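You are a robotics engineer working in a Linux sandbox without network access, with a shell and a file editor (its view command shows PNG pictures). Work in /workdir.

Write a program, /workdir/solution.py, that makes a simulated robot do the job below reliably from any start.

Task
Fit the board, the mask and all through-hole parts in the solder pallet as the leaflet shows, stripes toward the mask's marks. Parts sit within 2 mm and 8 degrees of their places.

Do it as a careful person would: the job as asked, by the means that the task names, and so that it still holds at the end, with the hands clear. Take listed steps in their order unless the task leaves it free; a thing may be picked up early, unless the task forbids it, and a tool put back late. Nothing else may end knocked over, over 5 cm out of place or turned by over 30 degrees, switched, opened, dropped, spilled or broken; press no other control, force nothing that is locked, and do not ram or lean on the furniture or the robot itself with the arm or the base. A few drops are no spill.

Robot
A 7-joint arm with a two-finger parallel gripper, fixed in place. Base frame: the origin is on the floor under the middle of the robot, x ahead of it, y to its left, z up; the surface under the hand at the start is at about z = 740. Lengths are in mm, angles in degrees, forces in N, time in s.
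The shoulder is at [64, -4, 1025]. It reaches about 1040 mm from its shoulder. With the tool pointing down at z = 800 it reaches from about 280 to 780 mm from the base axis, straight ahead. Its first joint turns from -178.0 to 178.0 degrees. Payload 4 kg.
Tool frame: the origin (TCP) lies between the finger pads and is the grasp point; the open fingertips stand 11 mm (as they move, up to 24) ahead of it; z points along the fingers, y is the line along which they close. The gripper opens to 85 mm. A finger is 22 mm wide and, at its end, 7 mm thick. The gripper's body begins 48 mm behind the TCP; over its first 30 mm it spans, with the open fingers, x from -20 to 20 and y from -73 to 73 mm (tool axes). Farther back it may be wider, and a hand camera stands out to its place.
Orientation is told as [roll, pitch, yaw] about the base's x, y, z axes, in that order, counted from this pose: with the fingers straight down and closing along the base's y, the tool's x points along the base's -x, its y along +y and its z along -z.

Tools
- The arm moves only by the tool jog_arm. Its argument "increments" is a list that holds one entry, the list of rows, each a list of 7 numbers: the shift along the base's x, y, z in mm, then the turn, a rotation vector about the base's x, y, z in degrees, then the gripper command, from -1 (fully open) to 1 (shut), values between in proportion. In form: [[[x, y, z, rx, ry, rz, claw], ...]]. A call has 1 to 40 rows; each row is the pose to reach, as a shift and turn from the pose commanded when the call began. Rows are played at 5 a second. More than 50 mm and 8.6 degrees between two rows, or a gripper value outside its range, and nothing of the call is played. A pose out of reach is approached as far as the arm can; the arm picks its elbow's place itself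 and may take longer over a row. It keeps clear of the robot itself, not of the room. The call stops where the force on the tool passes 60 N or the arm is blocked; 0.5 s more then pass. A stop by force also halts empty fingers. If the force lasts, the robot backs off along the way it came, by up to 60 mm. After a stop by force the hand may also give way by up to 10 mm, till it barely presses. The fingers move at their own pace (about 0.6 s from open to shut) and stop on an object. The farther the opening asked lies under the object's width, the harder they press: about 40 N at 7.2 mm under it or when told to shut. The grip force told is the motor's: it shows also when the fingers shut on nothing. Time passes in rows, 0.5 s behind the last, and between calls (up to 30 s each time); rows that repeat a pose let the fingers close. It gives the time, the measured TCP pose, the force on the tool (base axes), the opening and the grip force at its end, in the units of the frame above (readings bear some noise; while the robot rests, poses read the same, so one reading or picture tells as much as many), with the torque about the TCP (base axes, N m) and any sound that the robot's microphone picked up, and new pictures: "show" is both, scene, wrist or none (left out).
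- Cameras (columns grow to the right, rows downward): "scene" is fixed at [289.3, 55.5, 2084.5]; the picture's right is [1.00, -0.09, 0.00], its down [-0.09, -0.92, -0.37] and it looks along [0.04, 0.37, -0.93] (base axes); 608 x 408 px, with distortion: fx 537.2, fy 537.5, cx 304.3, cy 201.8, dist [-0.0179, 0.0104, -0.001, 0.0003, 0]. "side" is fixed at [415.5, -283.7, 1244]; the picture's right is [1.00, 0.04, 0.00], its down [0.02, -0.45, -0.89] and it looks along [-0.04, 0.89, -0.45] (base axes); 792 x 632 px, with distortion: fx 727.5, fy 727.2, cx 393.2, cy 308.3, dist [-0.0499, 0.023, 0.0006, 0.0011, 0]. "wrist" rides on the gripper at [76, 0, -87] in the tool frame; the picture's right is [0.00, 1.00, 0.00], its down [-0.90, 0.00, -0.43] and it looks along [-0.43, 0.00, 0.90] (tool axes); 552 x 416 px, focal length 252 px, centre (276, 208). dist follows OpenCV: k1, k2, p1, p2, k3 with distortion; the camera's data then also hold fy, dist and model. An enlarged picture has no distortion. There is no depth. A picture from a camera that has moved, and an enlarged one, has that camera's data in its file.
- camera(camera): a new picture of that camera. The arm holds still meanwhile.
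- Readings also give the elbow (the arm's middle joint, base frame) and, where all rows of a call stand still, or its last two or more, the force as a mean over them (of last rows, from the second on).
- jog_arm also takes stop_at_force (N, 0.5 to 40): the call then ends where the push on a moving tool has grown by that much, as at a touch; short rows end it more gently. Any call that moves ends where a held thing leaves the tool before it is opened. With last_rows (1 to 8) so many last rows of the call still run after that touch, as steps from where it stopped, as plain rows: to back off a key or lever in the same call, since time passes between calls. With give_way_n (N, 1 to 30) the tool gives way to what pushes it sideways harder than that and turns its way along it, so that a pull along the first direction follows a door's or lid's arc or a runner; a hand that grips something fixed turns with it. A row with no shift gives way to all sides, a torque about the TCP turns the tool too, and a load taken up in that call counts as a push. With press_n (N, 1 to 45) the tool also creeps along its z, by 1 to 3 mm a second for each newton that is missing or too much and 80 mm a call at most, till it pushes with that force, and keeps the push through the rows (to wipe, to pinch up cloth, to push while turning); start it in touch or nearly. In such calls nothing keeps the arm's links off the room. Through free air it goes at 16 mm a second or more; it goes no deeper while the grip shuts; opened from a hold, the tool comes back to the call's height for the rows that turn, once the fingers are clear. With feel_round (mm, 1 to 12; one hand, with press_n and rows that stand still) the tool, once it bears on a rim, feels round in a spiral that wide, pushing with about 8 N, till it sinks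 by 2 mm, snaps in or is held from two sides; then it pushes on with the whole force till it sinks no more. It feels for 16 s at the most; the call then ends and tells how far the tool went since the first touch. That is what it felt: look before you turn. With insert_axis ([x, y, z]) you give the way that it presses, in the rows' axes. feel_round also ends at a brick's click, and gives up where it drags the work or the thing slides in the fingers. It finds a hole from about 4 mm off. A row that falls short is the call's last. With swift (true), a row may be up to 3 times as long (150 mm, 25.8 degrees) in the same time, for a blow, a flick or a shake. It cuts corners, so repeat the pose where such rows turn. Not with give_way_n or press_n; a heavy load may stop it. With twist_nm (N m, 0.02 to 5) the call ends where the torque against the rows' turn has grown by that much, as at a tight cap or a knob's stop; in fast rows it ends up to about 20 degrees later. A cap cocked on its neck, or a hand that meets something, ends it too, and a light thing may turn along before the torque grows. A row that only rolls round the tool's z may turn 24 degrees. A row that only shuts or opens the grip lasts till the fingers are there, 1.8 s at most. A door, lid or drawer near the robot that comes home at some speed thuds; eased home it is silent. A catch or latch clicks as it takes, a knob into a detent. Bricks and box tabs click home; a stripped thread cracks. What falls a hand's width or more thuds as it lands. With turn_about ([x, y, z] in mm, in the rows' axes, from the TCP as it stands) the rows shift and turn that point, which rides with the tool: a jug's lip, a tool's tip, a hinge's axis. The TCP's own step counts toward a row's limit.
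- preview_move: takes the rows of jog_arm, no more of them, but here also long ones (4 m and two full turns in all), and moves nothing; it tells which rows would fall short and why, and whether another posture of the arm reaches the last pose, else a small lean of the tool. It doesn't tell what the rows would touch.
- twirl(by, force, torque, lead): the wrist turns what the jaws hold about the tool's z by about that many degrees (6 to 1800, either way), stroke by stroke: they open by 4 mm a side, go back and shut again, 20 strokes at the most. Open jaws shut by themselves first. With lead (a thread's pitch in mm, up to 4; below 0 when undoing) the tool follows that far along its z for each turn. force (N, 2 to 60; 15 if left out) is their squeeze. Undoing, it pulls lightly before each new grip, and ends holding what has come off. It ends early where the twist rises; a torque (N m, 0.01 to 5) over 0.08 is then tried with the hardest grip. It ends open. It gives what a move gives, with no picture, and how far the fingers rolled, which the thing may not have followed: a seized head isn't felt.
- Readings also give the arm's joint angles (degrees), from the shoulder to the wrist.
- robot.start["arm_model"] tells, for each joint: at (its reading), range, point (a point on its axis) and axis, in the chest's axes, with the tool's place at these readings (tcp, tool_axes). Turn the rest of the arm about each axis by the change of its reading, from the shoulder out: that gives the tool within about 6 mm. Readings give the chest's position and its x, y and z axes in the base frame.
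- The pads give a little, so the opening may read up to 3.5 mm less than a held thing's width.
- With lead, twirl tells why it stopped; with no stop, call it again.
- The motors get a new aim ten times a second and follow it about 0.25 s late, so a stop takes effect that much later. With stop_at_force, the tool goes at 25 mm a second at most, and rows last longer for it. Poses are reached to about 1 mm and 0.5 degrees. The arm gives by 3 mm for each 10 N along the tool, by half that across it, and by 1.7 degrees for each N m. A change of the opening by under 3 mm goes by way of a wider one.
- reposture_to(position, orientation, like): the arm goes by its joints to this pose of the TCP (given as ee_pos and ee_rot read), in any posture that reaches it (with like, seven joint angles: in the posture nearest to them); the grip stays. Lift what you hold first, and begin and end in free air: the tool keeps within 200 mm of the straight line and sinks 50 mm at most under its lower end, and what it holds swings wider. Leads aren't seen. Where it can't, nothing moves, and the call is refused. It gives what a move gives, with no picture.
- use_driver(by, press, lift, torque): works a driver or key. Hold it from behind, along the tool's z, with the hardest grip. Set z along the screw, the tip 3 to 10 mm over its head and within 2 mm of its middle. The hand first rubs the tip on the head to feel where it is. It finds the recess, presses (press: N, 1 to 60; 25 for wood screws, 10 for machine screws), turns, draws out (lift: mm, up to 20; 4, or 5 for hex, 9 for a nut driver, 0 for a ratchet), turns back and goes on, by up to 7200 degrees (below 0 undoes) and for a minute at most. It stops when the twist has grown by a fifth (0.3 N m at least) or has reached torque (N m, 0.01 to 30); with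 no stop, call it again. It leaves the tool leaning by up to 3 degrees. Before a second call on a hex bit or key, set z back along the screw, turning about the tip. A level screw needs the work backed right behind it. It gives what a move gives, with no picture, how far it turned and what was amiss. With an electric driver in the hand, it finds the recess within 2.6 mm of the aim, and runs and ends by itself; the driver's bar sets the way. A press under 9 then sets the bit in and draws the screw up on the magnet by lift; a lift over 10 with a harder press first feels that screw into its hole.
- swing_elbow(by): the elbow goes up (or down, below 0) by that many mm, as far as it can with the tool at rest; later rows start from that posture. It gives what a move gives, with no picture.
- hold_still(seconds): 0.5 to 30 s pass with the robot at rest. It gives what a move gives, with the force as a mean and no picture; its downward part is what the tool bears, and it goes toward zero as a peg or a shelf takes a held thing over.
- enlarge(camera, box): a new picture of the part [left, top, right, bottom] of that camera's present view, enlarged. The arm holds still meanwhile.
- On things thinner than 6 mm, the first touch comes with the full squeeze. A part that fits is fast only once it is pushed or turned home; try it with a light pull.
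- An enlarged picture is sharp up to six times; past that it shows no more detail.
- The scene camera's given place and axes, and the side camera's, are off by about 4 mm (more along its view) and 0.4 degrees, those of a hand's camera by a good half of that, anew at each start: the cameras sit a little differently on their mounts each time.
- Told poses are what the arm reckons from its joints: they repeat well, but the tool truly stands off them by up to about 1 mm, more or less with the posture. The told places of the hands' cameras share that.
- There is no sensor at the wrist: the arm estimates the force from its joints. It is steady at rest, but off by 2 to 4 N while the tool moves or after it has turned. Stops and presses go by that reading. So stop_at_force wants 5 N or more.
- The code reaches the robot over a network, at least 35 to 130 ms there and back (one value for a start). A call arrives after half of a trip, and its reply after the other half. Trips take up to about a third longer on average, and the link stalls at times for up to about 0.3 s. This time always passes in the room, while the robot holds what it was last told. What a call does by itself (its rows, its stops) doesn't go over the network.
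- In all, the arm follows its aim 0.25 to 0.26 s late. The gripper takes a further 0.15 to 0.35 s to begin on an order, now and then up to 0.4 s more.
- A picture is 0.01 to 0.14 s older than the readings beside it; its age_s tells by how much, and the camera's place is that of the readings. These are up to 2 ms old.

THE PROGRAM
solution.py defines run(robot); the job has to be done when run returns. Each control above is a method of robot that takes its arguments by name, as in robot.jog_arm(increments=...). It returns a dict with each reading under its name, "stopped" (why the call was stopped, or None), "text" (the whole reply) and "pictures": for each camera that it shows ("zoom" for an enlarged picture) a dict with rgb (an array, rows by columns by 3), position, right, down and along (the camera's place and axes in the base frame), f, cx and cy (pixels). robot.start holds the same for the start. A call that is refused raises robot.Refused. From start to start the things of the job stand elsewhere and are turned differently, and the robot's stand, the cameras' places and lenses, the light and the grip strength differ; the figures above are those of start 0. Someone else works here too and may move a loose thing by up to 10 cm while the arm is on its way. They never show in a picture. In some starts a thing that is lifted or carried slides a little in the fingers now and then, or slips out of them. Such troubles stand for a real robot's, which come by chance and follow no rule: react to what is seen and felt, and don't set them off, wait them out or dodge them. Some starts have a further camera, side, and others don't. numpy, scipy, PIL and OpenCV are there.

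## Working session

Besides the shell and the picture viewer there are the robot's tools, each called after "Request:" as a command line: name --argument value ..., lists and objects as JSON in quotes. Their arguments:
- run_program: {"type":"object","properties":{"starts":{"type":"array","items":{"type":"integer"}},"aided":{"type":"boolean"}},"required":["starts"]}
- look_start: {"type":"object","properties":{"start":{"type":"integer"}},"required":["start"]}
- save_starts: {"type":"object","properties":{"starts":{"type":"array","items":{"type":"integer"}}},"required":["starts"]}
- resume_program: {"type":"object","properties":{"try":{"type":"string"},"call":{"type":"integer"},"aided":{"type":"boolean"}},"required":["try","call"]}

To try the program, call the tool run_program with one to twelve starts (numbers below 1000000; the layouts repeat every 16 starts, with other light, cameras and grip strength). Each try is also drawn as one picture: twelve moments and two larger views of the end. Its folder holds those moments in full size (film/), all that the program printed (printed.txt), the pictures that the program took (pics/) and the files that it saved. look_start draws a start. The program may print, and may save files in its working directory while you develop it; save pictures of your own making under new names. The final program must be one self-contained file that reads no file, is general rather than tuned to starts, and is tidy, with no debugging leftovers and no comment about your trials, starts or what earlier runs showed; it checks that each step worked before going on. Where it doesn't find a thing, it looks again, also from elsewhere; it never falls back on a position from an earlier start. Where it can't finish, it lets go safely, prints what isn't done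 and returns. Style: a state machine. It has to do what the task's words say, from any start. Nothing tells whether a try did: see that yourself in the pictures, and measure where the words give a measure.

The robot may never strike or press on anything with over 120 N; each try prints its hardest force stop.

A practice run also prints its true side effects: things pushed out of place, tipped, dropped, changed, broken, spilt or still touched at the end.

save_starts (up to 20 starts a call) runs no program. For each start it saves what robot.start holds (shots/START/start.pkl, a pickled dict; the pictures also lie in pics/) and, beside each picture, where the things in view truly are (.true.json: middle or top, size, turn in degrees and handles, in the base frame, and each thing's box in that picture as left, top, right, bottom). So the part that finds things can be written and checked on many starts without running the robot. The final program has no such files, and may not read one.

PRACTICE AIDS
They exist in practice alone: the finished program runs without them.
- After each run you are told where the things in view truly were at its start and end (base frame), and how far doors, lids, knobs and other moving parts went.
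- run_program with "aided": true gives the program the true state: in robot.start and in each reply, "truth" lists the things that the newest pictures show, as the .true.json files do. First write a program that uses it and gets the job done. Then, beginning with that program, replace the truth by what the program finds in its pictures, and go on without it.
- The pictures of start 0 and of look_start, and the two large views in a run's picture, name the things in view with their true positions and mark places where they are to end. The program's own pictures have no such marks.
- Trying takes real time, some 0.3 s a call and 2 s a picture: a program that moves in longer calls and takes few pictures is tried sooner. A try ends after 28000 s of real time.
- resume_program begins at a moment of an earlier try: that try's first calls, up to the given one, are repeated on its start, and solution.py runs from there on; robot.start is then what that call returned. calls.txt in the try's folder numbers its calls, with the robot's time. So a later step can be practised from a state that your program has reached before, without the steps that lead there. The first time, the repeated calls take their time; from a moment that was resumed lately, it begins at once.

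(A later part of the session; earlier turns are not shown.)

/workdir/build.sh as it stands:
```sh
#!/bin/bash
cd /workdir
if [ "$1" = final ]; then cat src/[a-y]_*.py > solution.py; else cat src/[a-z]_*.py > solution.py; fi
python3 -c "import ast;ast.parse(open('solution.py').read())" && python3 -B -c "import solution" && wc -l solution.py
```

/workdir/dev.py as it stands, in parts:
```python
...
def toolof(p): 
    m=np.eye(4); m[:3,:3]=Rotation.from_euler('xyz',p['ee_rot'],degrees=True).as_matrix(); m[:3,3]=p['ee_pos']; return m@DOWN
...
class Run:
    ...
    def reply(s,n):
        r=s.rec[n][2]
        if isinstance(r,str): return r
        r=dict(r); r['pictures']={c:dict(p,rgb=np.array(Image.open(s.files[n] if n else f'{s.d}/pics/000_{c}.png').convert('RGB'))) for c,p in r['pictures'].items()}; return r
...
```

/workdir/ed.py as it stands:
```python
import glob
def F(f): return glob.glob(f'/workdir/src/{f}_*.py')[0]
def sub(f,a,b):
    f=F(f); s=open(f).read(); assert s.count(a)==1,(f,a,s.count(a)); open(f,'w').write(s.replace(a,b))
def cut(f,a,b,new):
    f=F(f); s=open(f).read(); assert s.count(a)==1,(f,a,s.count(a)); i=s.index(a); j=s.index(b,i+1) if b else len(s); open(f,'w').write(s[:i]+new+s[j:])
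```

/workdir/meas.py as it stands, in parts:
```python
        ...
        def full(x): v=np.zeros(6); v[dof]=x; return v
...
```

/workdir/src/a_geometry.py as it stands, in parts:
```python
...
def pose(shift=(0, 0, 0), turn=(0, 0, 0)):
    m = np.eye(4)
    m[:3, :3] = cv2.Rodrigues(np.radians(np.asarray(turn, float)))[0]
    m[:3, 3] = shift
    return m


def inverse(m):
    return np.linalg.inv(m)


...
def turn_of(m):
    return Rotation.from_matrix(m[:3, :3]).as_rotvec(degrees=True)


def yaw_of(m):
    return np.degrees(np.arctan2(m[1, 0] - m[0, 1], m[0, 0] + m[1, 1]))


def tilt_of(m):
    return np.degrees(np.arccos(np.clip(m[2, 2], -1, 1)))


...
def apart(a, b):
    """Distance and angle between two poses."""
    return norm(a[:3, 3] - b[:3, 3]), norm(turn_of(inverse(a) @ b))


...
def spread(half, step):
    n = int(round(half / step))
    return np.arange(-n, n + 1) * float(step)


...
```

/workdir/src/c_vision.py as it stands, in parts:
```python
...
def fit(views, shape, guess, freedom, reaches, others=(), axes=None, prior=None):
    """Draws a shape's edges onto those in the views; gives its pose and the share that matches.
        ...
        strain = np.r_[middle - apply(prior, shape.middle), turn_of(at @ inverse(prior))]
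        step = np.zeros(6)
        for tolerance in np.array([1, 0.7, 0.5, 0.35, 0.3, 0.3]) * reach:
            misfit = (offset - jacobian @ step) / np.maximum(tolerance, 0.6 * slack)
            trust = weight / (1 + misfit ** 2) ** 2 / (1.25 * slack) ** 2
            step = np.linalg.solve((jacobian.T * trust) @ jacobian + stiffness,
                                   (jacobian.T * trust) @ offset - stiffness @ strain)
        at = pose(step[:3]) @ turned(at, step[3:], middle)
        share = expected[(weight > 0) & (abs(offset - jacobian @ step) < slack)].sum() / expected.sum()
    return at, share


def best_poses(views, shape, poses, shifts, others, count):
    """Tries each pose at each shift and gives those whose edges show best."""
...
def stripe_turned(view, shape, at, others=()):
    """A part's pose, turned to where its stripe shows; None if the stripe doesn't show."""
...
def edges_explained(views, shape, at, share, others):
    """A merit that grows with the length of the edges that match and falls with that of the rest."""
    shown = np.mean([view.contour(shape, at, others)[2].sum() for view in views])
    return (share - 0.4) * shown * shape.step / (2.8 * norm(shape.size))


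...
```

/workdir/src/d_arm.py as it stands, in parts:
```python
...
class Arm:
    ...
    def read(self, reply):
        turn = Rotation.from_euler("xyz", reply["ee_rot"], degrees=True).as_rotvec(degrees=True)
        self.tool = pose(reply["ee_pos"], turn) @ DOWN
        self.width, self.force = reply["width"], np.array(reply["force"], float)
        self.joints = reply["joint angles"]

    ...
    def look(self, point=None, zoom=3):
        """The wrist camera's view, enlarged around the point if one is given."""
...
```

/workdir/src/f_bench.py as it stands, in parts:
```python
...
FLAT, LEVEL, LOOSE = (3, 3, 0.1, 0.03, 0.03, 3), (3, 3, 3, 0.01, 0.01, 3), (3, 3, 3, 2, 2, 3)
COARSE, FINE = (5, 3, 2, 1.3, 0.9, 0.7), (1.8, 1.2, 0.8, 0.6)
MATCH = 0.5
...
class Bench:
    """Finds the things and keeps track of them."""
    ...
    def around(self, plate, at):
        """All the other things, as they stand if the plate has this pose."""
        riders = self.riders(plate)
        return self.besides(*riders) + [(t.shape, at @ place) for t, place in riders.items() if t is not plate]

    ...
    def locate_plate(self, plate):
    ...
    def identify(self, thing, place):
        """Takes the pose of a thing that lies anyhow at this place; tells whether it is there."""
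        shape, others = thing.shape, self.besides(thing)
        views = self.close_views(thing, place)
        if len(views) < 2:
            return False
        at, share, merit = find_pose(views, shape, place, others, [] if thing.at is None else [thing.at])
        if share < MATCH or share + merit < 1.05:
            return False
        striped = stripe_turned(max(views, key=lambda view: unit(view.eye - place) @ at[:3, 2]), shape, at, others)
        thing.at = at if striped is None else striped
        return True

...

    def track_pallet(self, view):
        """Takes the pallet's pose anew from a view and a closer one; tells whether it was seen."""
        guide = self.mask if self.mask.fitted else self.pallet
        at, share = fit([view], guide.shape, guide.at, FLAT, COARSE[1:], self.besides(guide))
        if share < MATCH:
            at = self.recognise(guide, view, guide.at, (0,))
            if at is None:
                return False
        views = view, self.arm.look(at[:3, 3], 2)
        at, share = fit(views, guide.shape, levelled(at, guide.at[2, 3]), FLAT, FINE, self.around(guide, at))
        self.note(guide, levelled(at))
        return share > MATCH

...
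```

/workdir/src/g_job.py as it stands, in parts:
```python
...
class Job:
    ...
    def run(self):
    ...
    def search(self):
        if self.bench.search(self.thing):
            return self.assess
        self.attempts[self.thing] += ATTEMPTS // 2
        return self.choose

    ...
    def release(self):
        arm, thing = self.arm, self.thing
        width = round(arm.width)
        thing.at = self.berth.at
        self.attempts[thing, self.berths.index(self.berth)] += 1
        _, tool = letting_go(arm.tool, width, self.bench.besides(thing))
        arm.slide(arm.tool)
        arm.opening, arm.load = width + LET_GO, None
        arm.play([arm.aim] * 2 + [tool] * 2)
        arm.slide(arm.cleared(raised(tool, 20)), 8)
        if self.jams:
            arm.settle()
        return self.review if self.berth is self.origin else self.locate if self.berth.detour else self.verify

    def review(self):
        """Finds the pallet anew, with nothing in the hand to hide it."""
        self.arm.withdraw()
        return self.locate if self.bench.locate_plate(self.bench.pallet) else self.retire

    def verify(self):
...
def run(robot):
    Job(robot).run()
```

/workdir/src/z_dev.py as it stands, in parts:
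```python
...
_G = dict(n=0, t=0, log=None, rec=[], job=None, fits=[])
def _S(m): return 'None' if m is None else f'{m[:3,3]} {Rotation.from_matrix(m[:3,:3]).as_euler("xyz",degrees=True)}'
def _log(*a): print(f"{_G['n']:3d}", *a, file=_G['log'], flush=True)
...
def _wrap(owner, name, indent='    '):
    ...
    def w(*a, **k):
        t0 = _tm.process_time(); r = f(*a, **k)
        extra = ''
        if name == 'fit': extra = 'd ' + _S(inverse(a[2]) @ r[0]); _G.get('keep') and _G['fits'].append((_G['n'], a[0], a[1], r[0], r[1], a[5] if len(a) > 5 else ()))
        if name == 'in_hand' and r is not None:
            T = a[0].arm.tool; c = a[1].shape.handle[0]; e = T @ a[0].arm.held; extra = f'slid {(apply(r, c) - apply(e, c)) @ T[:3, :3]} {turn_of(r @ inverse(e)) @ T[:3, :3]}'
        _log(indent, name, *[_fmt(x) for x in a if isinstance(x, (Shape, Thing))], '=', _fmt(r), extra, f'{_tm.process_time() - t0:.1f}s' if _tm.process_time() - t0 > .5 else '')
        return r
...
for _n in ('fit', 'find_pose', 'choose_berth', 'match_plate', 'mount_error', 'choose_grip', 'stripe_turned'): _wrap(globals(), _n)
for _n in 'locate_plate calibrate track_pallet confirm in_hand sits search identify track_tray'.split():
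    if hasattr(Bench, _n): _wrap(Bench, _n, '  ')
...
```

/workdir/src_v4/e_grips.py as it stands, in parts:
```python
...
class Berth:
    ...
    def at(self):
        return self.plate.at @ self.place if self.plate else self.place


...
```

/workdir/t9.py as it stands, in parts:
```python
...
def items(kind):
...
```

View /workdir/v/a.png

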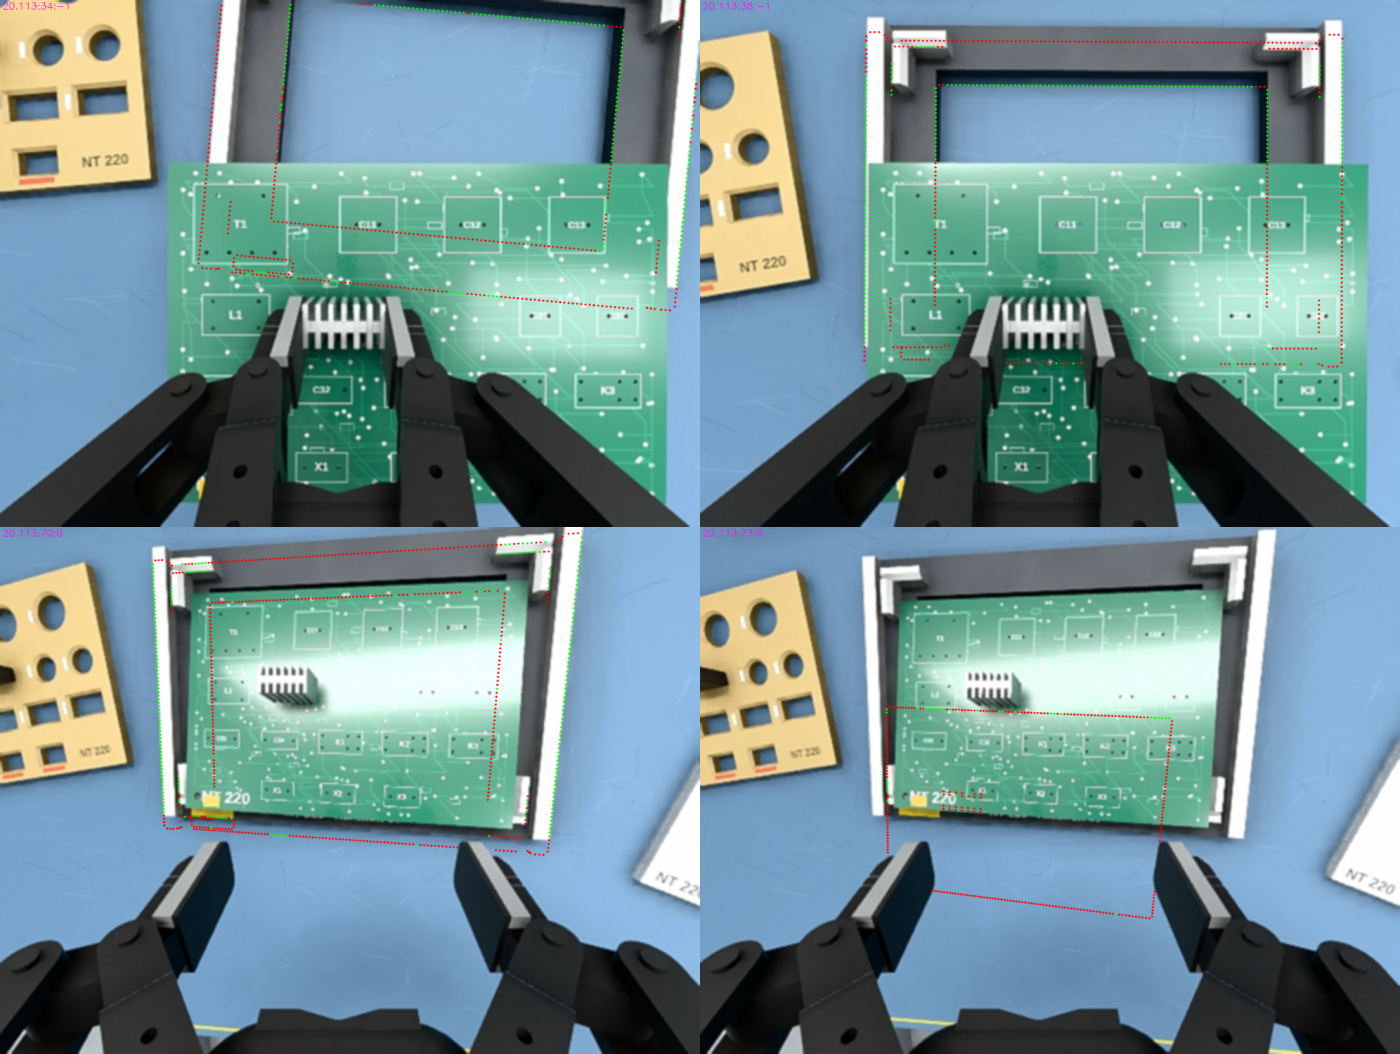

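```bash
cd /workdir && ls *.py | tr '\n' ' '; cat > rp2.py <<'EOF'
import sys,glob
from dev import Run
src=''.join(open(f).read() for f in sorted(glob.glob('/workdir/src/[a-z]_*.py')))
src=src.replace("""/ expected.sum()
    return at, share""","""/ expected.sum()
    ok=(weight > 0) & (abs(offset - jacobian @ step) < slack); lean=expected[:,None]*(jacobian[:,:3]@at[:3,:2])**2
    _G['ax']=f'AX {lean[ok].sum(0)/lean.sum(0)} {lean.sum(0)} {sys._getframe(2).f_code.co_name}'
    return at, share""").replace("if name == 'fit': extra = 'd ' + _S(inverse(a[2]) @ r[0]);","if name == 'fit': extra = _G.get('ax','');")
exec(src)
class Fake:
    class Refused(Exception): pass
    def __init__(s,r,last): s.r=r; s.n=0; s.start=r.reply(0); s.last=last
    def __getattr__(s,k):
        def f(**kw):
            s.n+=1
            if s.n>s.last: raise SystemExit
            assert s.r.rec[s.n][0]==k,(s.n,k)
            x=s.r.reply(s.n)
            if isinstance(x,str): raise s.Refused(x)
            return x
        return f
run(Fake(Run(sys.argv[1]),int(sys.argv[2])),f'v/rp_{sys.argv[1]}.txt')
EOF
(python3 rp2.py 20.113 75; python3 rp2.py 20.115 600;python3 rp2.py 20.121 130) & (python3 rp2.py 20.130 630; python3 rp2.py 20.140 130); wait
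python3 - <<'EOF'
import re,glob,numpy as np
from collections import defaultdict
D=defaultdict(list)
for f in sorted(glob.glob('/workdir/v/rp_20.*.txt')):
    for l in open(f):
        m=re.match(r'\s*(\d+)\s+fit (pallet|board|mask|tray) = .*, (\d\.\d+)\) AX \[(.*?)\] \[(.*?)\] (\S+)',l)
        if m and float(m[3])>.5: D[m[2],m[6],'113' in f].append((min(map(float,m[4].split())),float(m[3]),f[-7:-4],int(m[1])))
for k,v in sorted(D.items()): print(k,len(v),sorted(v)[:7],np.median([x[0] for x in v]))
EOF
```

```text
base.py dev.py e1.py ed.py idn.py jn.py m1.py m2.py m3.py m4.py m5.py m6.py meas.py mkset.py mont.py moved.py mp.py mv.py sh.py slides.py solution.py st.py t1.py t10.py t11.py t12.py t13.py t14.py t15.py t16.py t17.py t18.py t19.py t2.py t20.py t21.py t22.py t23.py t3.py t4.py t5.py t6.py t7.py t8.py t9.py tune.py All is fitted.
0 loc appro Sboar loc appro grasp carry Spall align carry align inser ok
1 loc appro Smask loc appro grasp carry Spall align carry align inser put_b carry align inser relea revie loc MOVE ok
2 appro grasp carry Spall align carry align inser coax ok
3 appro grasp carry Spall align carry align inser put_b carry align inser relea revie loc MOVE ok
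5 appro Stray loc MOVE ok
6 appro grasp carry Spall align carry align inser coax ok
8 appro Stray loc appro grasp carry Spall align inser put_b carry align inser relea revie loc MOVE relea loc MOVE ok
9 appro grasp carry Spall align carry align inser ok
11 appro grasp carry Spall align carry align inser ok
12 appro grasp carry Spall align carry align inser ok
15 appro Stray loc appro grasp carry Spall align carry align inser ok
16 appro Stray loc appro grasp carry Spall align carry align inser ok
calls 599 t 1111.1 real 316 cpu 322
REFUSED 80 it found no way there; nothing moved
REFUSED 84 it found no way there; nothing moved
All is fitted.
0 loc appro Sboar loc appro grasp carry Spall align carry align inser ok
1 loc appro Smask loc appro grasp carry Spall align carry align inser put_b carry align inser relea revie loc MOVE ok
3 appro grasp carry Spall align carry align inser put_b carry align inser relea revie loc MOVE ok
4 appro grasp carry Spall align carry align inser ok
5 appro Stray loc MOVE ok
6 appro Stray loc MOVE ok
8 appro Stray loc appro grasp carry Spall align carry align inser put_b carry align inser relea revie loc MOVE ok
10 appro Stray loc appro grasp carry Spall align carry align inser ok
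11 appro grasp carry Spall align carry align inser ok
13 appro Stray loc appro grasp carry Spall align carry align inser ok
14 appro Stray loc appro grasp carry Spall align carry align inser ok
15 appro Stray loc MOVE ok
16 appro Stray loc appro grasp carry Spall align carry align inser ok
calls 622 t 1241.1 real 396 cpu 400
('board', 'best', False) 39 [(0.28, 0.57, '140', 33), (0.35, 0.54, '115', 41), (0.43, 0.65, '140', 37), (0.45, 0.65, '140', 37), (0.48, 0.69, '115', 41), (0.55, 0.7, '140', 33), (0.55, 0.72, '130', 38)] 0.93
('board', 'best', True) 46 [(0.19, 0.51, '113', 34), (0.19, 0.54, '113', 61), (0.28, 0.58, '113', 61), (0.32, 0.61, '113', 45), (0.34, 0.61, '113', 54), (0.38, 0.55, '113', 38), (0.38, 0.63, '113', 61)] 0.97
('board', 'confirm', False) 16 [(0.98, 0.99, '115', 30), (0.98, 0.99, '115', 30), (1.0, 1.0, '115', 32), (1.0, 1.0, '115', 32), (1.0, 1.0, '121', 27), (1.0, 1.0, '121', 27), (1.0, 1.0, '121', 29)] 1.0
('board', 'confirm', True) 4 [(1.0, 1.0, '113', 28), (1.0, 1.0, '113', 28), (1.0, 1.0, '113', 30), (1.0, 1.0, '113', 30)] 1.0
('board', 'recognise', False) 24 [(0.0, 0.77, '115', 26), (0.36, 0.82, '130', 23), (0.48, 0.96, '115', 26), (0.49, 0.81, '121', 23), (0.53, 0.85, '140', 23), (0.73, 0.85, '115', 22), (0.73, 0.86, '130', 19)] 0.74
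('board', 'recognise', True) 6 [(0.76, 0.87, '113', 20), (0.76, 0.87, '113', 26), (0.77, 0.87, '113', 24), (0.95, 0.96, '113', 24), (0.96, 0.96, '113', 20), (0.97, 0.98, '113', 26)] 0.86
('board', 'steadied', False) 8 [(0.94, 0.95, '115', 28), (0.95, 0.95, '121', 19), (0.95, 0.96, '115', 22), (0.95, 0.96, '121', 25), (0.95, 0.96, '130', 19), (0.96, 0.96, '130', 25), (0.97, 0.97, '140', 25)] 0.95
('board', 'steadied', True) 2 [(0.95, 0.96, '113', 20), (0.97, 0.97, '113', 26)] 0.96
('board', 'verify', False) 4 [(0.9, 0.93, '130', 48), (0.93, 0.94, '121', 48), (0.93, 0.94, '140', 47), (0.94, 0.95, '115', 51)] 0.93
('board', 'verify', True) 1 [(0.43, 0.7, '113', 71)] 0.43
('mask', 'best', False) 105 [(0.31, 0.52, '115', 70), (0.77, 0.82, '140', 64), (0.81, 0.83, '115', 70), (0.81, 0.83, '115', 70), (0.81, 0.83, '115', 70), (0.81, 0.83, '115', 70), (0.81, 0.84, '115', 74)] 0.86
('mask', 'confirm', False) 32 [(0.71, 0.8, '115', 63), (0.71, 0.8, '115', 63), (0.75, 0.82, '115', 90), (0.75, 0.82, '130', 84), (0.75, 0.82, '130', 84), (0.75, 0.84, '130', 58), (0.75, 0.84, '130', 58)] 0.89
('mask', 'recognise', False) 33 [(0.72, 0.77, '115', 88), (0.73, 0.77, '140', 55), (0.73, 0.78, '115', 61), (0.73, 0.79, '115', 53), (0.74, 0.77, '130', 54), (0.74, 0.77, '140', 82), (0.75, 0.79, '115', 59)] 0.81
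('mask', 'steadied', False) 12 [(0.72, 0.77, '115', 88), (0.73, 0.77, '140', 55), (0.73, 0.78, '115', 61), (0.73, 0.79, '115', 53), (0.74, 0.78, '140', 82), (0.76, 0.79, '130', 50), (0.76, 0.8, '121', 50)] 0.76
('mask', 'track_pallet', False) 152 [(0.7, 0.8, '130', 188), (0.71, 0.8, '115', 176), (0.71, 0.8, '130', 189), (0.75, 0.81, '115', 146), (0.75, 0.85, '130', 164), (0.77, 0.85, '130', 134), (0.78, 0.8, '140', 123)] 0.91
('mask', 'verify', False) 4 [(0.7, 0.75, '115', 107), (0.75, 0.77, '140', 100), (0.76, 0.8, '130', 101), (0.84, 0.85, '121', 121)] 0.755
('pallet', 'recognise', False) 53 [(0.3, 0.58, '115', 327), (0.36, 0.6, '115', 159), (0.5, 0.63, '130', 324), (0.51, 0.56, '140', 4), (0.53, 0.64, '130', 147), (0.53, 0.77, '115', 325), (0.55, 0.71, '115', 6)] 0.89
('pallet', 'recognise', True) 8 [(0.65, 0.78, '113', 4), (0.76, 0.8, '113', 34), (0.82, 0.95, '113', 11), (0.89, 0.91, '113', 4), (0.91, 0.92, '113', 15), (0.96, 0.94, '113', 13), (0.96, 0.96, '113', 6)] 0.9
('pallet', 'steadied', False) 12 [(0.72, 0.64, '121', 93), (0.86, 0.89, '140', 4), (0.86, 0.89, '140', 80), (0.87, 0.9, '130', 80), (0.87, 0.9, '130', 147), (0.89, 0.91, '130', 324), (0.89, 0.92, '130', 4)] 0.89
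('pallet', 'steadied', True) 1 [(0.89, 0.92, '113', 4)] 0.89
('pallet', 'track_pallet', False) 48 [(0.45, 0.84, '121', 110), (0.46, 0.8, '121', 71), (0.46, 0.8, '121', 72), (0.47, 0.81, '121', 109), (0.6, 0.75, '121', 68), (0.67, 0.85, '121', 39), (0.68, 0.85, '121', 38)] 0.9
('pallet', 'track_pallet', True) 11 [(0.31, 0.53, '113', 70), (0.33, 0.51, '113', 71), (0.36, 0.62, '113', 45), (0.38, 0.62, '113', 38), (0.41, 0.63, '113', 61), (0.42, 0.63, '113', 54), (0.48, 0.68, '113', 39)] 0.42
('tray', 'recognise', False) 56 [(0.15, 0.51, '130', 17), (0.86, 0.94, '140', 17), (0.87, 0.94, '115', 19), (0.9, 0.96, '140', 106), (0.98, 0.99, '115', 19), (0.99, 0.99, '115', 292), (0.99, 0.99, '115', 292)] 0.99
('tray', 'recognise', True) 2 [(0.31, 0.57, '113', 17), (1.0, 1.0, '113', 17)] 0.655
('tray', 'steadied', False) 17 [(0.99, 0.99, '115', 19), (0.99, 0.99, '130', 17), (0.99, 0.99, '130', 235), (0.99, 0.99, '130', 505), (0.99, 0.99, '130', 543), (0.99, 1.0, '115', 292), (0.99, 1.0, '115', 517)] 0.99
('tray', 'steadied', True) 1 [(1.0, 1.0, '113', 17)] 1.0
```

```bash
cd /workdir && python3 - <<'EOF'
from ed import *
sub('f','''    def track_pallet(self''','''    def slid(self, plate, view, at):
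        """A plate's pose, or one farther along its x or y that explains the view better: the edges
        that run that way match at both.
        """
        def merit(start):
            others = self.around(plate, start)
            found, share = fit([view], plate.shape, start, FLAT, FINE, others)
            return edges_explained([view], plate.shape, found, share, others)

        slides = np.kron(spread(110, 0.7)[:, None], at[:3, :2].T)
        other = best_poses([view], plate.shape, [at], slides, self.around(plate, at), 1)[0]
        return other if apart(at, other)[0] > 2 and merit(other) > merit(at) else at

    def track_pallet(self''')
sub('f','''        views = view, self.arm.look(at[:3, 3], 2)
''','''        at = self.slid(guide, view, at)
        views = view, self.arm.look(at[:3, 3], 2)
''')
sub('f','''        if share < MATCH:
            return False
        striped = stripe_turned(view, shape, at, others) if tilt_of(at) < 30''','''        if share < MATCH or not thing.is_part and self.slid(thing, view, at) is not at:
            return False
        striped = stripe_turned(view, shape, at, others) if tilt_of(at) < 30''')
sub('f','''        striped = stripe_turned(max(views''','''        if thing.at is not None and not (shape.round or shape.stripe):
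            at = min(at, at @ pose(turn=180 * Z), key=lambda alike: apart(alike, thing.at)[1])
        striped = stripe_turned(max(views''')
sub('g','''        return self.review if self.berth is self.origin else self.locate if self.berth.detour else self.verify
''','''        if self.berth is self.origin or self.jams > 2:
            return self.review
        return self.locate if self.berth.detour else self.verify
''')
sub('g','''        return self.locate if self.bench.locate_plate(self.bench.pallet) else self.retire
''','''        if not self.bench.locate_plate(self.bench.pallet):
            self.attempts[self.thing] += 2
        return self.locate
''')
sub('z','for _n in \'locate_plate calibrate',"""_slid = Bench.slid
def _slid2(self, p, v, at):
    r = _slid(self, p, v, at)
    if r is not at: _log('  SLID', p.name, _S(at), _S(r)); print('SLID', _G['n'], p.name, (r - at)[:2, 3])
    return r
Bench.slid = _slid2
for _n in 'locate_plate calibrate""")
EOF
./build.sh; (python3 rp2.py 20.113 41; python3 rp2.py 20.115 330;python3 rp2.py 20.121 130) & (python3 rp2.py 20.130 230; python3 rp2.py 20.140 130); wait; grep SLID v/rp_20*; grep -h "track_pallet\|choose_berth" v/rp_20.113.txt | cut -c1-150
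```

```text
2087 solution.py
SLID 38 pallet [6.93 5.89]
Traceback (most recent call last):
  File "<string>", line 2080, in run
  File "<string>", line 1972, in run
  File "<string>", line 1737, in run
  File "<string>", line 2033, in w
  File "<string>", line 1815, in approach
  File "<string>", line 1073, in travel
  File "<string>", line 1004, in play
  File "<string>", line 2000, in f
  File "/workdir/rp2.py", line 17, in f
    assert s.r.rec[s.n][0]==k,(s.n,k)
           ^^^^^^^^^^^^^^^^^^
AssertionError: (304, 'jog_arm')

0 loc appro Sboar loc appro grasp carry Spall align carry align inser ok
1 loc appro Smask loc appro grasp carry Spall align carry align inser put_b carry align inser relea revie loc MOVE ok
2 appro grasp carry Spall align carry align inser coax ok
3 appro grasp carry Spall align carry align inser put_b carry align inser relea revie loc MOVE ok
5 appro Stray loc MOVE ok
6 appro grasp carry Spall align carry align inser coax ok
8 appro Stray loc appro
calls 304 t 561.4 real 142 cpu 142
REFUSED 80 it found no way there; nothing moved
REFUSED 84 it found no way there; nothing moved
v/rp_20.113.txt: 38   SLID pallet [350.19 643.35 739.91] [ -0.01   0.   -49.64] [357.13 649.24 739.91] [ -0.01   0.   -49.64]
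 34      fit pallet = ([297.28 629.33 740.08] [ -0.    -0.   -44.62], 0.14) AX [0.24 0.06] [166.35 200.27] track_pallet 
 35      fit pallet = ([348.31 641.45 739.96] [ -0.     0.01 -49.71], 0.94) AX [0.94 0.93] [204.54  89.23] track_pallet 
 35    track_pallet = True  0.6s
 35      choose_berth = Berth 0.00 [348.31 641.45 749.96] [  0.     0.   -49.71]  
 38      fit pallet = ([350.19 643.35 739.91] [ -0.01   0.   -49.64], 0.62) AX [0.93 0.38] [169.45 197.45] track_pallet 
 39      fit pallet = ([357.09 649.17 739.91] [ -0.     0.   -49.71], 0.97) AX [0.98 0.96] [209.97 197.23] track_pallet 
 39    track_pallet = True  
 39      choose_berth = Berth 0.00 [357.09 649.17 749.91] [  0.     0.   -49.71]  
```

```bash
cd /workdir && sed -i 's/^_PUT_BACK = .*/_PUT_BACK = [0]/' src/z_dev.py && ./build.sh
```

```text
2087 solution.py
```

Request:
run_program --starts '[113,151,170,173]' --aided true

```text
start 113: the program ran to its end; ended at 1268 s after 619 calls; force stops 0; side effects: none; picture: runs/021_start113/film.png
truly, at the start (base frame, mm): black solder pallet middle [357.0, 650.0, 751.0], turned -50.0 degrees; green power board middle [33.0, 735.0, 754.0], turned -43.0 degrees; beige placing mask middle [167.0, 874.0, 754.0], turned -40.0 degrees; blue transformer middle [572.0, 454.0, 762.0], turned -69.0 degrees; large black capacitor middle [521.0, 435.0, 765.0], turned -69.0 degrees; large black capacitor middle [541.0, 384.0, 765.0], turned -69.0 degrees; large black capacitor middle [560.0, 334.0, 765.0], turned -69.0 degrees; purple capacitor middle [615.0, 342.0, 761.0], turned -69.0 degrees; purple capacitor middle [630.0, 303.0, 761.0], turned -69.0 degrees; upright ring choke middle [596.0, 391.0, 764.0], turned -69.0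 degrees; yellow film capacitor middle [579.0, 285.0, 758.0], turned -69.0 degrees; yellow film capacitor middle [540.0, 270.0, 758.0], turned -69.0 degrees; black power relay middle [482.0, 420.0, 758.0], turned -69.0 degrees; black power relay middle [501.0, 369.0, 758.0], turned -69.0 degrees; black power relay middle [521.0, 319.0, 758.0], turned -69.0 degrees; grey screw terminal middle [445.0, 405.0, 757.0], turned -69.0 degrees
truly, at the end (base frame, mm): black solder pallet middle [357.0, 650.0, 751.0], turned -50.0 degrees; green power board middle [357.0, 650.0, 764.0], turned -50.0 degrees; beige placing mask middle [357.0, 650.0, 766.0], turned -50.0 degrees; blue transformer middle [344.0, 741.0, 765.0], turned -50.0 degrees; large black capacitor middle [380.0, 698.0, 768.0], turned -50.0 degrees; large black capacitor middle [410.0, 663.0, 768.0], turned -49.0 degrees; large black capacitor middle [440.0, 628.0, 768.0], turned -49.0 degrees; purple capacitor middle [398.0, 614.0, 764.0], turned -50.0 degrees; purple capacitor middle [421.0, 589.0, 764.0], turned -49.0 degrees; upright ring choke middle [312.0, 717.0, 767.0], turned -49.0 degrees; yellow film capacitor middle [284.0, 699.0, 761.0], turned -50.0 degrees; yellow film capacitor middle [311.0, 666.0, 761.0], turned -50.0 degrees; black power relay middle [338.0, 634.0, 761.0], turned -50.0 degrees; black power relay middle [393.0, 570.0, 761.0], turned -49.0 degrees; black power relay middle [365.0, 602.0, 761.0], turned -50.0 degrees; grey screw terminal middle [285.0, 644.0, 760.0], turned -50.0 degrees
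SLID 33 pallet [-4.99  5.87]
All is fitted.
0 loc appro Sboar loc appro grasp carry Spall align carry align inser put_b carry align inser relea revie loc appro grasp loc MOVE coax carry align inser ok
1 loc appro Smask loc appro grasp carry Spall align carry align inser coax carry align inser coax carry align inser ok
3 appro Stray loc MOVE ok
4 appro grasp carry Spall align carry align inser ok
5 appro Stray loc MOVE ok
6 appro Stray loc appro grasp carry Spall align carry align inser ok
7 appro Stray loc MOVE ok
8 appro Stray loc MOVE ok
10 appro Stray loc MOVE ok
11 appro Stray loc MOVE ok
13 appro Stray loc appro grasp carry Spall align carry align inser ok
14 appro Stray loc MOVE ok
15 appro Stray loc appro grasp carry Spall align carry align inser ok
16 appro grasp carry Spall align carry align inser ok
calls 619 t 1268.4 real 1612 cpu 381

start 151: the program ran to its end; ended at 1111 s after 568 calls; force stops 0; side effects: none; picture: runs/021_start151/film.png
truly, at the start (base frame, mm): black solder pallet middle [339.0, 627.0, 751.0], turned -55.0 degrees; green power board middle [40.0, 732.0, 754.0], turned -36.0 degrees; beige placing mask middle [170.0, 863.0, 754.0], turned -45.0 degrees; blue transformer middle [554.0, 500.0, 762.0], turned -52.0 degrees; large black capacitor middle [511.0, 467.0, 765.0], turned -52.0 degrees; large black capacitor middle [544.0, 424.0, 765.0], turned -52.0 degrees; large black capacitor middle [577.0, 382.0, 765.0], turned -52.0 degrees; purple capacitor middle [627.0, 405.0, 761.0], turned -52.0 degrees; purple capacitor middle [652.0, 372.0, 761.0], turned -52.0 degrees; upright ring choke middle [595.0, 446.0, 764.0], turned -52.0 degrees; yellow film capacitor middle [608.0, 340.0, 758.0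], turned -52.0 degrees; yellow film capacitor middle [575.0, 315.0, 758.0], turned -52.0 degrees; black power relay middle [478.0, 442.0, 758.0], turned -52.0 degrees; black power relay middle [510.0, 399.0, 758.0], turned -52.0 degrees; black power relay middle [543.0, 356.0, 758.0], turned -52.0 degrees; grey screw terminal middle [446.0, 417.0, 757.0], turned -52.0 degrees
truly, at the end (base frame, mm): black solder pallet middle [339.0, 627.0, 751.0], turned -55.0 degrees; green power board middle [339.0, 627.0, 764.0], turned -55.0 degrees; beige placing mask middle [339.0, 627.0, 766.0], turned -55.0 degrees; blue transformer middle [334.0, 718.0, 765.0], turned -55.0 degrees; large black capacitor middle [366.0, 673.0, 768.0], turned -54.0 degrees; large black capacitor middle [392.0, 635.0, 768.0], turned -55.0 degrees; large black capacitor middle [419.0, 597.0, 768.0], turned -55.0 degrees; purple capacitor middle [377.0, 588.0, 764.0], turned -54.0 degrees; purple capacitor middle [396.0, 560.0, 764.0], turned -55.0 degrees; upright ring choke middle [300.0, 697.0, 767.0], turned -54.0 degrees; yellow film capacitor middle [270.0, 682.0, 761.0], turned -55.0 degrees; yellow film capacitor middle [294.0, 647.0, 761.0], turned -55.0 degrees; black power relay middle [318.0, 613.0, 761.0], turned -55.0 degrees; black power relay middle [367.0, 544.0, 761.0], turned -55.0 degrees; black power relay middle [343.0, 578.0, 761.0], turned -55.0 degrees; grey screw terminal middle [267.0, 627.0, 760.0], turned -55.0 degrees
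All is fitted.
0 loc appro Sboar loc appro grasp carry Spall align carry align inser put_b carry align inser relea revie loc MOVE coax carry align inser ok
1 loc appro Smask loc appro grasp carry Spall align carry align inser ok
2 appro Stray loc MOVE ok
3 appro Stray loc appro grasp carry Spall align carry align inser ok
5 appro Stray loc MOVE ok
6 appro Stray loc MOVE ok
7 appro Stray loc appro grasp carry Spall align carry align inser coax ok
9 MOVE coax ok
10 appro grasp carry Spall align carry align inser ok
12 appro Stray loc MOVE ok
13 appro grasp carry Spall align carry align inser ok
14 appro Stray loc appro grasp carry Spall align carry align inser ok
15 appro Stray loc MOVE ok
16 appro grasp carry Spall align carry align inser ok
calls 568 t 1110.7 real 1406 cpu 300

start 170: the program ran to its end; ended at 1073 s after 573 calls; force stops 0; side effects: none; picture: runs/021_start170/film.png
truly, at the start (base frame, mm): black solder pallet middle [295.0, 595.0, 751.0], turned -45.0 degrees; green power board middle [42.0, 719.0, 754.0], turned -48.0 degrees; beige placing mask middle [170.0, 863.0, 754.0], turned -45.0 degrees; blue transformer middle [466.0, 424.0, 762.0], turned -28.0 degrees; large black capacitor middle [440.0, 376.0, 765.0], turned -28.0 degrees; large black capacitor middle [488.0, 351.0, 765.0], turned -28.0 degrees; large black capacitor middle [536.0, 326.0, 765.0], turned -28.0 degrees; purple capacitor middle [572.0, 368.0, 761.0], turned -28.0 degrees; purple capacitor middle [609.0, 348.0, 761.0], turned -28.0 degrees; upright ring choke middle [526.0, 392.0, 764.0], turned -28.0 degrees; yellow film capacitor middle [582.0, 301.0, 758.0], turned -28.0 degrees; yellow film capacitor middle [562.0, 264.0, 758.0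], turned -28.0 degrees; black power relay middle [421.0, 339.0, 758.0], turned -28.0 degrees; black power relay middle [468.0, 314.0, 758.0], turned -28.0 degrees; black power relay middle [516.0, 289.0, 758.0], turned -28.0 degrees; grey screw terminal middle [402.0, 304.0, 757.0], turned -28.0 degrees
truly, at the end (base frame, mm): black solder pallet middle [295.0, 595.0, 751.0], turned -45.0 degrees; green power board middle [295.0, 596.0, 764.0], turned -45.0 degrees; beige placing mask middle [295.0, 596.0, 766.0], turned -45.0 degrees; blue transformer middle [275.0, 685.0, 765.0], turned -46.0 degrees; large black capacitor middle [314.0, 645.0, 768.0], turned -45.0 degrees; large black capacitor middle [346.0, 613.0, 768.0], turned -46.0 degrees; large black capacitor middle [379.0, 580.0, 768.0], turned -45.0 degrees; purple capacitor middle [339.0, 563.0, 764.0], turned -45.0 degrees; purple capacitor middle [363.0, 539.0, 764.0], turned -45.0 degrees; upright ring choke middle [244.0, 658.0, 767.0], turned -45.0 degrees; yellow film capacitor middle [218.0, 638.0, 761.0], turned -45.0 degrees; yellow film capacitor middle [248.0, 608.0, 761.0], turned -45.0 degrees; black power relay middle [277.0, 579.0, 761.0], turned -45.0 degrees; black power relay middle [337.0, 519.0, 761.0], turned -45.0 degrees; black power relay middle [307.0, 548.0, 761.0], turned -45.0 degrees; grey screw terminal middle [224.0, 585.0, 760.0], turned -45.0 degrees
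All is fitted.
0 loc appro Sboar loc appro grasp carry Spall align carry align inser put_b carry align inser relea revie loc MOVE coax carry align inser ok
1 loc appro Smask loc appro grasp carry Spall align carry align inser coax carry align inser coax carry align inser coax relea revie loc
2 appro grasp carry Spall align carry align inser ok
3 appro Stray loc appro grasp carry Spall align carry align inser ok
4 appro Stray loc appro grasp carry Spall align carry align inser ok
6 appro grasp carry Spall align carry align inser ok
9 appro Stray loc MOVE ok
10 appro Stray loc MOVE ok
11 appro grasp carry Spall align carry align inser ok
13 appro Stray loc appro grasp carry Spall align carry align inser ok
14 appro Stray loc appro grasp carry Spall align carry align inser ok
calls 573 t 1073.2 real 1358 cpu 287

start 173: the program ran to its end; ended at 934 s after 541 calls; force stops 0; side effects: none; picture: runs/021_start173/film.png
truly, at the start (base frame, mm): black solder pallet middle [345.0, 638.0, 751.0], turned -54.0 degrees; green power board middle [35.0, 722.0, 754.0], turned -44.0 degrees; beige placing mask middle [168.0, 853.0, 754.0], turned -47.0 degrees; blue transformer middle [573.0, 526.0, 762.0], turned -56.0 degrees; large black capacitor middle [529.0, 496.0, 765.0], turned -56.0 degrees; large black capacitor middle [559.0, 451.0, 765.0], turned -56.0 degrees; large black capacitor middle [589.0, 407.0, 765.0], turned -56.0 degrees; purple capacitor middle [641.0, 427.0, 761.0], turned -56.0 degrees; purple capacitor middle [664.0, 392.0, 761.0], turned -56.0 degrees; upright ring choke middle [611.0, 470.0, 764.0], turned -56.0 degrees; yellow film capacitor middle [618.0, 364.0, 758.0], turned -56.0 degrees; yellow film capacitor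 middle [584.0, 340.0, 758.0], turned -56.0 degrees; black power relay middle [494.0, 472.0, 758.0], turned -56.0 degrees; black power relay middle [524.0, 428.0, 758.0], turned -56.0 degrees; black power relay middle [554.0, 383.0, 758.0], turned -56.0 degrees; grey screw terminal middle [461.0, 450.0, 757.0], turned -56.0 degrees
truly, at the end (base frame, mm): black solder pallet middle [345.0, 638.0, 751.0], turned -54.0 degrees; green power board middle [345.0, 638.0, 764.0], turned -54.0 degrees; beige placing mask middle [345.0, 638.0, 766.0], turned -54.0 degrees; blue transformer middle [337.0, 730.0, 765.0], turned -54.0 degrees; large black capacitor middle [371.0, 684.0, 768.0], turned -54.0 degrees; large black capacitor middle [398.0, 648.0, 768.0], turned -54.0 degrees; large black capacitor middle [425.0, 610.0, 768.0], turned -53.0 degrees; purple capacitor middle [383.0, 599.0, 764.0], turned -54.0 degrees; purple capacitor middle [403.0, 572.0, 764.0], turned -53.0 degrees; upright ring choke middle [304.0, 708.0, 767.0], turned -54.0 degrees; yellow film capacitor middle [275.0, 691.0, 761.0], turned -54.0 degrees; yellow film capacitor middle [300.0, 657.0, 761.0], turned -54.0 degrees; black power relay middle [325.0, 624.0, 761.0], turned -54.0 degrees; black power relay middle [374.0, 556.0, 761.0], turned -54.0 degrees; black power relay middle [349.0, 590.0, 761.0], turned -54.0 degrees; grey screw terminal middle [272.0, 637.0, 760.0], turned -54.0 degrees
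All is fitted.
0 loc appro Sboar loc appro grasp carry Spall align carry align inser put_b carry align inser relea revie loc MOVE ok
1 loc appro Smask loc appro grasp carry Spall align carry align inser coax carry align inser ok
3 appro Stray loc MOVE ok
5 appro Stray loc appro grasp carry Spall align carry align inser ok
6 appro grasp carry Spall align carry align inser ok
7 appro Stray loc appro grasp carry Spall align carry align inser ok
8 appro grasp carry Spall align carry align inser ok
10 appro grasp carry Spall align carry align inser ok
11 appro Stray loc appro grasp carry Spall align carry align inser ok
12 appro grasp carry Spall align carry align inser ok
13 appro Stray loc appro grasp carry Spall align carry align inser ok
15 appro grasp carry Spall align carry align inser ok
16 appro grasp carry Spall align carry align inser ok
calls 541 t 934.1 real 1182 cpu 203
```

```bash
cd /workdir && for s in 113 151 170 173; do echo == $s; awk '/== APPROACH 2 /{exit} {print}' runs/021_start$s/log.txt | grep -E "mount_error|height_left|choose_berth|PUT_BACK|REVIEW|locate_plate pallet" | tr -s ' ' | cut -c1-110 | uniq | awk '{printf "%s |", $0} END{print ""}' | sed 's/choose_berth = Berth//g; s/\[ 0\. 0\. [-0-9. ]*\]//g'; done; for d in runs/020_start1[1-4][015] runs/017*; do awk '/== APPROACH 2 /{exit} {print}' $d/log.txt | grep height_left | awk '{printf "%s ", $4} END{print ""}'; done
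```

```text
== 113
 4 locate_plate pallet = True 1.5s | 15 mount_error pallet = ([2.17 0.06 0.21] [ 0.21 0.08 -0.07], [356.95 649.42 740.13] , 0.24)  | 34  0.00 [356.56 649.11 750.09]   | 38  0.00 [356.8 649.32 750.01]   | 38 == PUT_BACK 0 board t 73.3 | 41  1.00 [ 32.54 734.73 740.69] [ -0.03 0.07 -42.57]  | 44 height_left = -0.02  | 47 == REVIEW 0 board t 94.0 | 49 locate_plate pallet = True 0.6s | 69  0.00 [357.12 649.46 749.82]   | 72 height_left = 6.08  | 76  0.00 [357.16 649.45 749.8 ]   | 79 height_left = 1.01  |102  0.00 [357.32 649.22 751.29]   |108  0.00 [357.49 649.09 751.28]   |111 height_left = 4.61  |115  0.00 [357.26 649.03 751.24]   |118 height_left = 4.28  |122  0.00 [357.66 649.25 751.23]   |125 height_left = 0.53  |
== 151
 4 locate_plate pallet = True 1.3s | 15 mount_error pallet = ([ 2.36 -3.08 1.28] [ 0.04 -0.05 -0.12], [338.63 626.3 739.61] , 0.17) | 35  0.00 [338.21 625.96 749.56]   | 39  0.00 [338.4 626.24 749.52]   | 39 == PUT_BACK 0 board t 75.4 | 42  1.00 [ 39.28 731.89 740.2 ] [ -0.05 0.1 -36.72]  | 45 height_left = 0.05  | 48 == REVIEW 0 board t 95.6 | 50 locate_plate pallet = True 0.7s | 61  0.00 [338.4 626.35 749.58]   | 64 height_left = 6.61  | 68  0.00 [338.39 626.12 749.55]   | 71 height_left = 0.58  | 94  0.00 [338.41 626.43 751.1 ]   |100  0.00 [338.05 626.3 751.06]   |103 height_left = 0.07  |
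== 170
 6 locate_plate pallet = True 2.2s | 17 mount_error pallet = ([-1.59 -1.02 -0.99] [-0.09 0.36 -0.1 ], [295.21 596.18 739.53] , 0.27 | 38  0.00 [295.1 596.35 749.51]   | 42  0.00 [295.24 596.2 749.44]   | 42 == PUT_BACK 0 board t 78.3 | 45  1.00 [ 42.38 719.42 740.04] [ 0.01 0.07 -47.93]  | 48 height_left = -0.16  | 51 == REVIEW 0 board t 97.7 | 53 locate_plate pallet = True 0.7s | 64  0.00 [295.5 596.25 749.55]   | 67 height_left = 6.01  | 71  0.00 [295.46 596.38 749.56]   | 75 height_left = 0.30  | 99  0.00 [295.68 596.01 751.21]   |103  0.00 [295.61 596.18 751.21]   |106 height_left = 4.48  |110  0.00 [295.6 596.44 751.23]   |113 height_left = 4.09  |117  0.00 [295.61 596.16 751.26]   |120 height_left = 4.25  |123 == REVIEW 1 mask t 230.9 |125 locate_plate pallet = True 0.6s |
== 173
 6 locate_plate pallet = True 2.2s | 17 mount_error pallet = ([ 0.49 -1.35 -2.7 ] [ 0.15 -0.26 -0.22], [344.16 637.98 739.83] , 0.3 | 38  0.00 [344.37 638.12 749.82]   | 42  0.00 [344.13 637.83 749.73]   | 42 == PUT_BACK 0 board t 79.5 | 45  1.00 [-23.96 755.06 740.51] [ -0.03 0.06 -43.14]  | 48 height_left = -0.29  | 51 == REVIEW 0 board t 99.5 | 53 locate_plate pallet = True 0.7s | 65  0.00 [344.31 637.73 749.79]   | 68 height_left = 0.59  | 89  0.00 [344.54 637.76 751.34]   | 93  0.00 [344.55 637.96 751.36]   | 96 height_left = 4.20  |100  0.00 [344.31 637.96 751.33]   |103 height_left = 0.51  |
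-0.11 -0.13 0.36 
0.23 0.73 -0.56 
0.83 -0.38 0.48 
0.47 0.04 0.23 
1.56 0.37 
0.97 0.14 
0.69 0.27 
0.38 -0.08 
0.24 4.31 4.31 -0.09 
0.11 0.12 
0.70 0.14 
0.55 4.34 4.34 0.32 
0.18 -0.03 
0.63 0.11 
```

```bash
cd /workdir && cat > t24.py <<'EOF'
from dev import *
P=Run.pose
rows={'board':[],'mask':[]}
for d in sorted(glob.glob('runs/01[2-8]*')+glob.glob('runs/02*')):
    L=open(d+'/log.txt').read().split('\n')
    for name in rows:
        idx=[i for i,l in enumerate(L) if re.search(f'== INSERT \\d {name}',l)]
        for i in idx:
            if 'jog' not in L[i+1]: continue
            b=next(l for l in L[i::-1] if 'choose_berth' in l)
            if 'Berth 0.00' not in b: continue
            berth=P(b); ih=next(j for j in range(i,0,-1) if 'in_hand' in L[j]); at=P(L[ih])
            def tool(l):
                g=re.findall(r'\[([^\]]*)\]',l.split('->')[1]); return toolof(dict(ee_pos=eval(g[0]),ee_rot=eval(g[1])))
            T=tool(next(l for l in L[ih::-1] if ' jog ' in l)); held=inverse(T)@at
            h=next(j for j in range(i,len(L)) if 'height_left' in L[j]); js=[l for l in L[i:h] if ' jog ' in l]
            e=[inverse(berth)@tool(l)@held for l in js]
            pre=np.mean([np.r_[x[:2,3],turn_of(x)] for x in e[:-1]],0); last=np.r_[e[-1][:2,3],turn_of(e[-1])]
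            hl=float(L[h].split('=')[1]); v=next((j for j in range(h,min(h+14,len(L))) if f'fit {name}' in L[j] and 'track_pallet' in L[j-1]),None)
            rel=np.full(4,np.nan)
            if v: m=inverse(P(L[v-2]))@P(L[v]); rel=np.r_[m[:3,3],yaw_of(m)]
            rows[name].append(np.r_[hl,pre,last,rel])
            if 3<hl<8 and '020_start113' not in d: print(d[5:],name,hl,pre,last)
for k,v in rows.items():
    v=np.array(v); ok=v[:,0]<2.1; print(k,ok.sum(),len(v)); print(np.nanmean(v[ok],0)); print(np.nanstd(v[ok],0))
EOF
python3 t24.py
```

```text
Traceback (most recent call last):
  File "/workdir/t24.py", line 10, in <module>
    b=next(l for l in L[i::-1] if 'choose_berth' in l)
StopIteration
```

```bash
cd /workdir && sed -i "s/b=next(l for l in L\[i::-1\] if 'choose_berth' in l)/b=next((l for l in L[i::-1] if 'choose_berth' in l),'')/" t24.py && python3 t24.py
```

```text
Traceback (most recent call last):
  File "/workdir/t24.py", line 5, in <module>
    L=open(d+'/log.txt').read().split('\n')
      ~~~~^^^^^^^^^^^^^^
FileNotFoundError: [Errno 2] No such file or directory: 'runs/013_start4/log.txt'
```

```bash
cd /workdir && sed -i "s|    L=open(d+'/log.txt')|    if not os.path.exists(d+'/log.txt'): continue\n    L=open(d+'/log.txt')|" t24.py && python3 t24.py
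```

```text
017_start106 mask 4.31 [ 0.05  0.37  0.13 -0.01 -0.1 ] [-0.21 -0.72  0.53  0.07 -0.04]
017_start12 mask 4.34 [-0.07 -0.11  0.15 -0.03 -0.01] [-0.61  0.74  0.65  0.17 -0.04]
021_start113 board 6.08 [-0.19  0.33 -0.11 -0.    0.07] [-0.31 -0.25  0.29 -0.   -0.03]
021_start113 mask 4.61 [ 0.12 -0.08  0.04 -0.05  0.05] [-0.12 -0.36  0.44  0.03 -0.09]
021_start113 mask 4.28 [-0.08  0.19  0.02  0.02 -0.17] [-0.05 -0.37  0.42  0.02 -0.17]
021_start151 board 6.61 [ 0.06  0.22  0.11 -0.07  0.06] [-0.23  0.84  0.06 -0.17 -0.08]
021_start170 board 6.01 [ 0.16  0.01 -0.02 -0.05  0.18] [ 0.34 -0.58  0.28 -0.14 -0.05]
021_start170 mask 4.48 [ 0.15  0.1  -0.07 -0.07  0.07] [-0.13 -0.78  0.38 -0.15 -0.14]
021_start170 mask 4.09 [-0.23  0.06  0.28  0.15  0.  ] [-0.21 -0.61  0.38  0.07 -0.06]
021_start170 mask 4.25 [-0.38  0.22  0.21 -0.15 -0.01] [-0.07 -0.71  0.51 -0.07 -0.06]
021_start173 mask 4.2 [-0.23  0.18  0.03  0.2   0.14] [-0.58 -0.39  0.53  0.12  0.08]
board 35 78
[ 0.45  0.05 -0.01  0.04 -0.    0.02 -0.13  0.34  0.12 -0.01 -0.01 -0.04  0.05 10.86 -0.02]
[0.41 0.19 0.24 0.12 0.12 0.14 0.21 0.24 0.13 0.1  0.06 0.12 0.12 0.1  0.04]
mask 30 44
[ 0.2   0.09 -2.06  0.01  0.04  0.03 -0.16  0.31  0.14 -0.    0.01 -0.01 -0.03 12.32 -0.03]
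[0.28 0.2  6.36 0.18 0.12 0.12 0.25 0.18 0.11 0.07 0.07 0.14 0.11 0.18 0.02]
```

```bash
cd /workdir && cat > solution.py <<'EOF'
def run(robot):
    s = robot.start
    print(s['ee_pos'], s['ee_rot'], s['force'], s['torque'])
    s = robot.jog_arm(increments=[[[0, 0, 0, 0, 0, 0, 1]] * 2], press_n=10, feel_round=2.5, insert_axis=[0, 0, -1])
    print(s['ee_pos'], s['ee_rot'], s['force'], s['torque'], s['stopped'], {a: b for a, b in s.items() if a not in robot.start})
EOF
```

```text
(no output)
```

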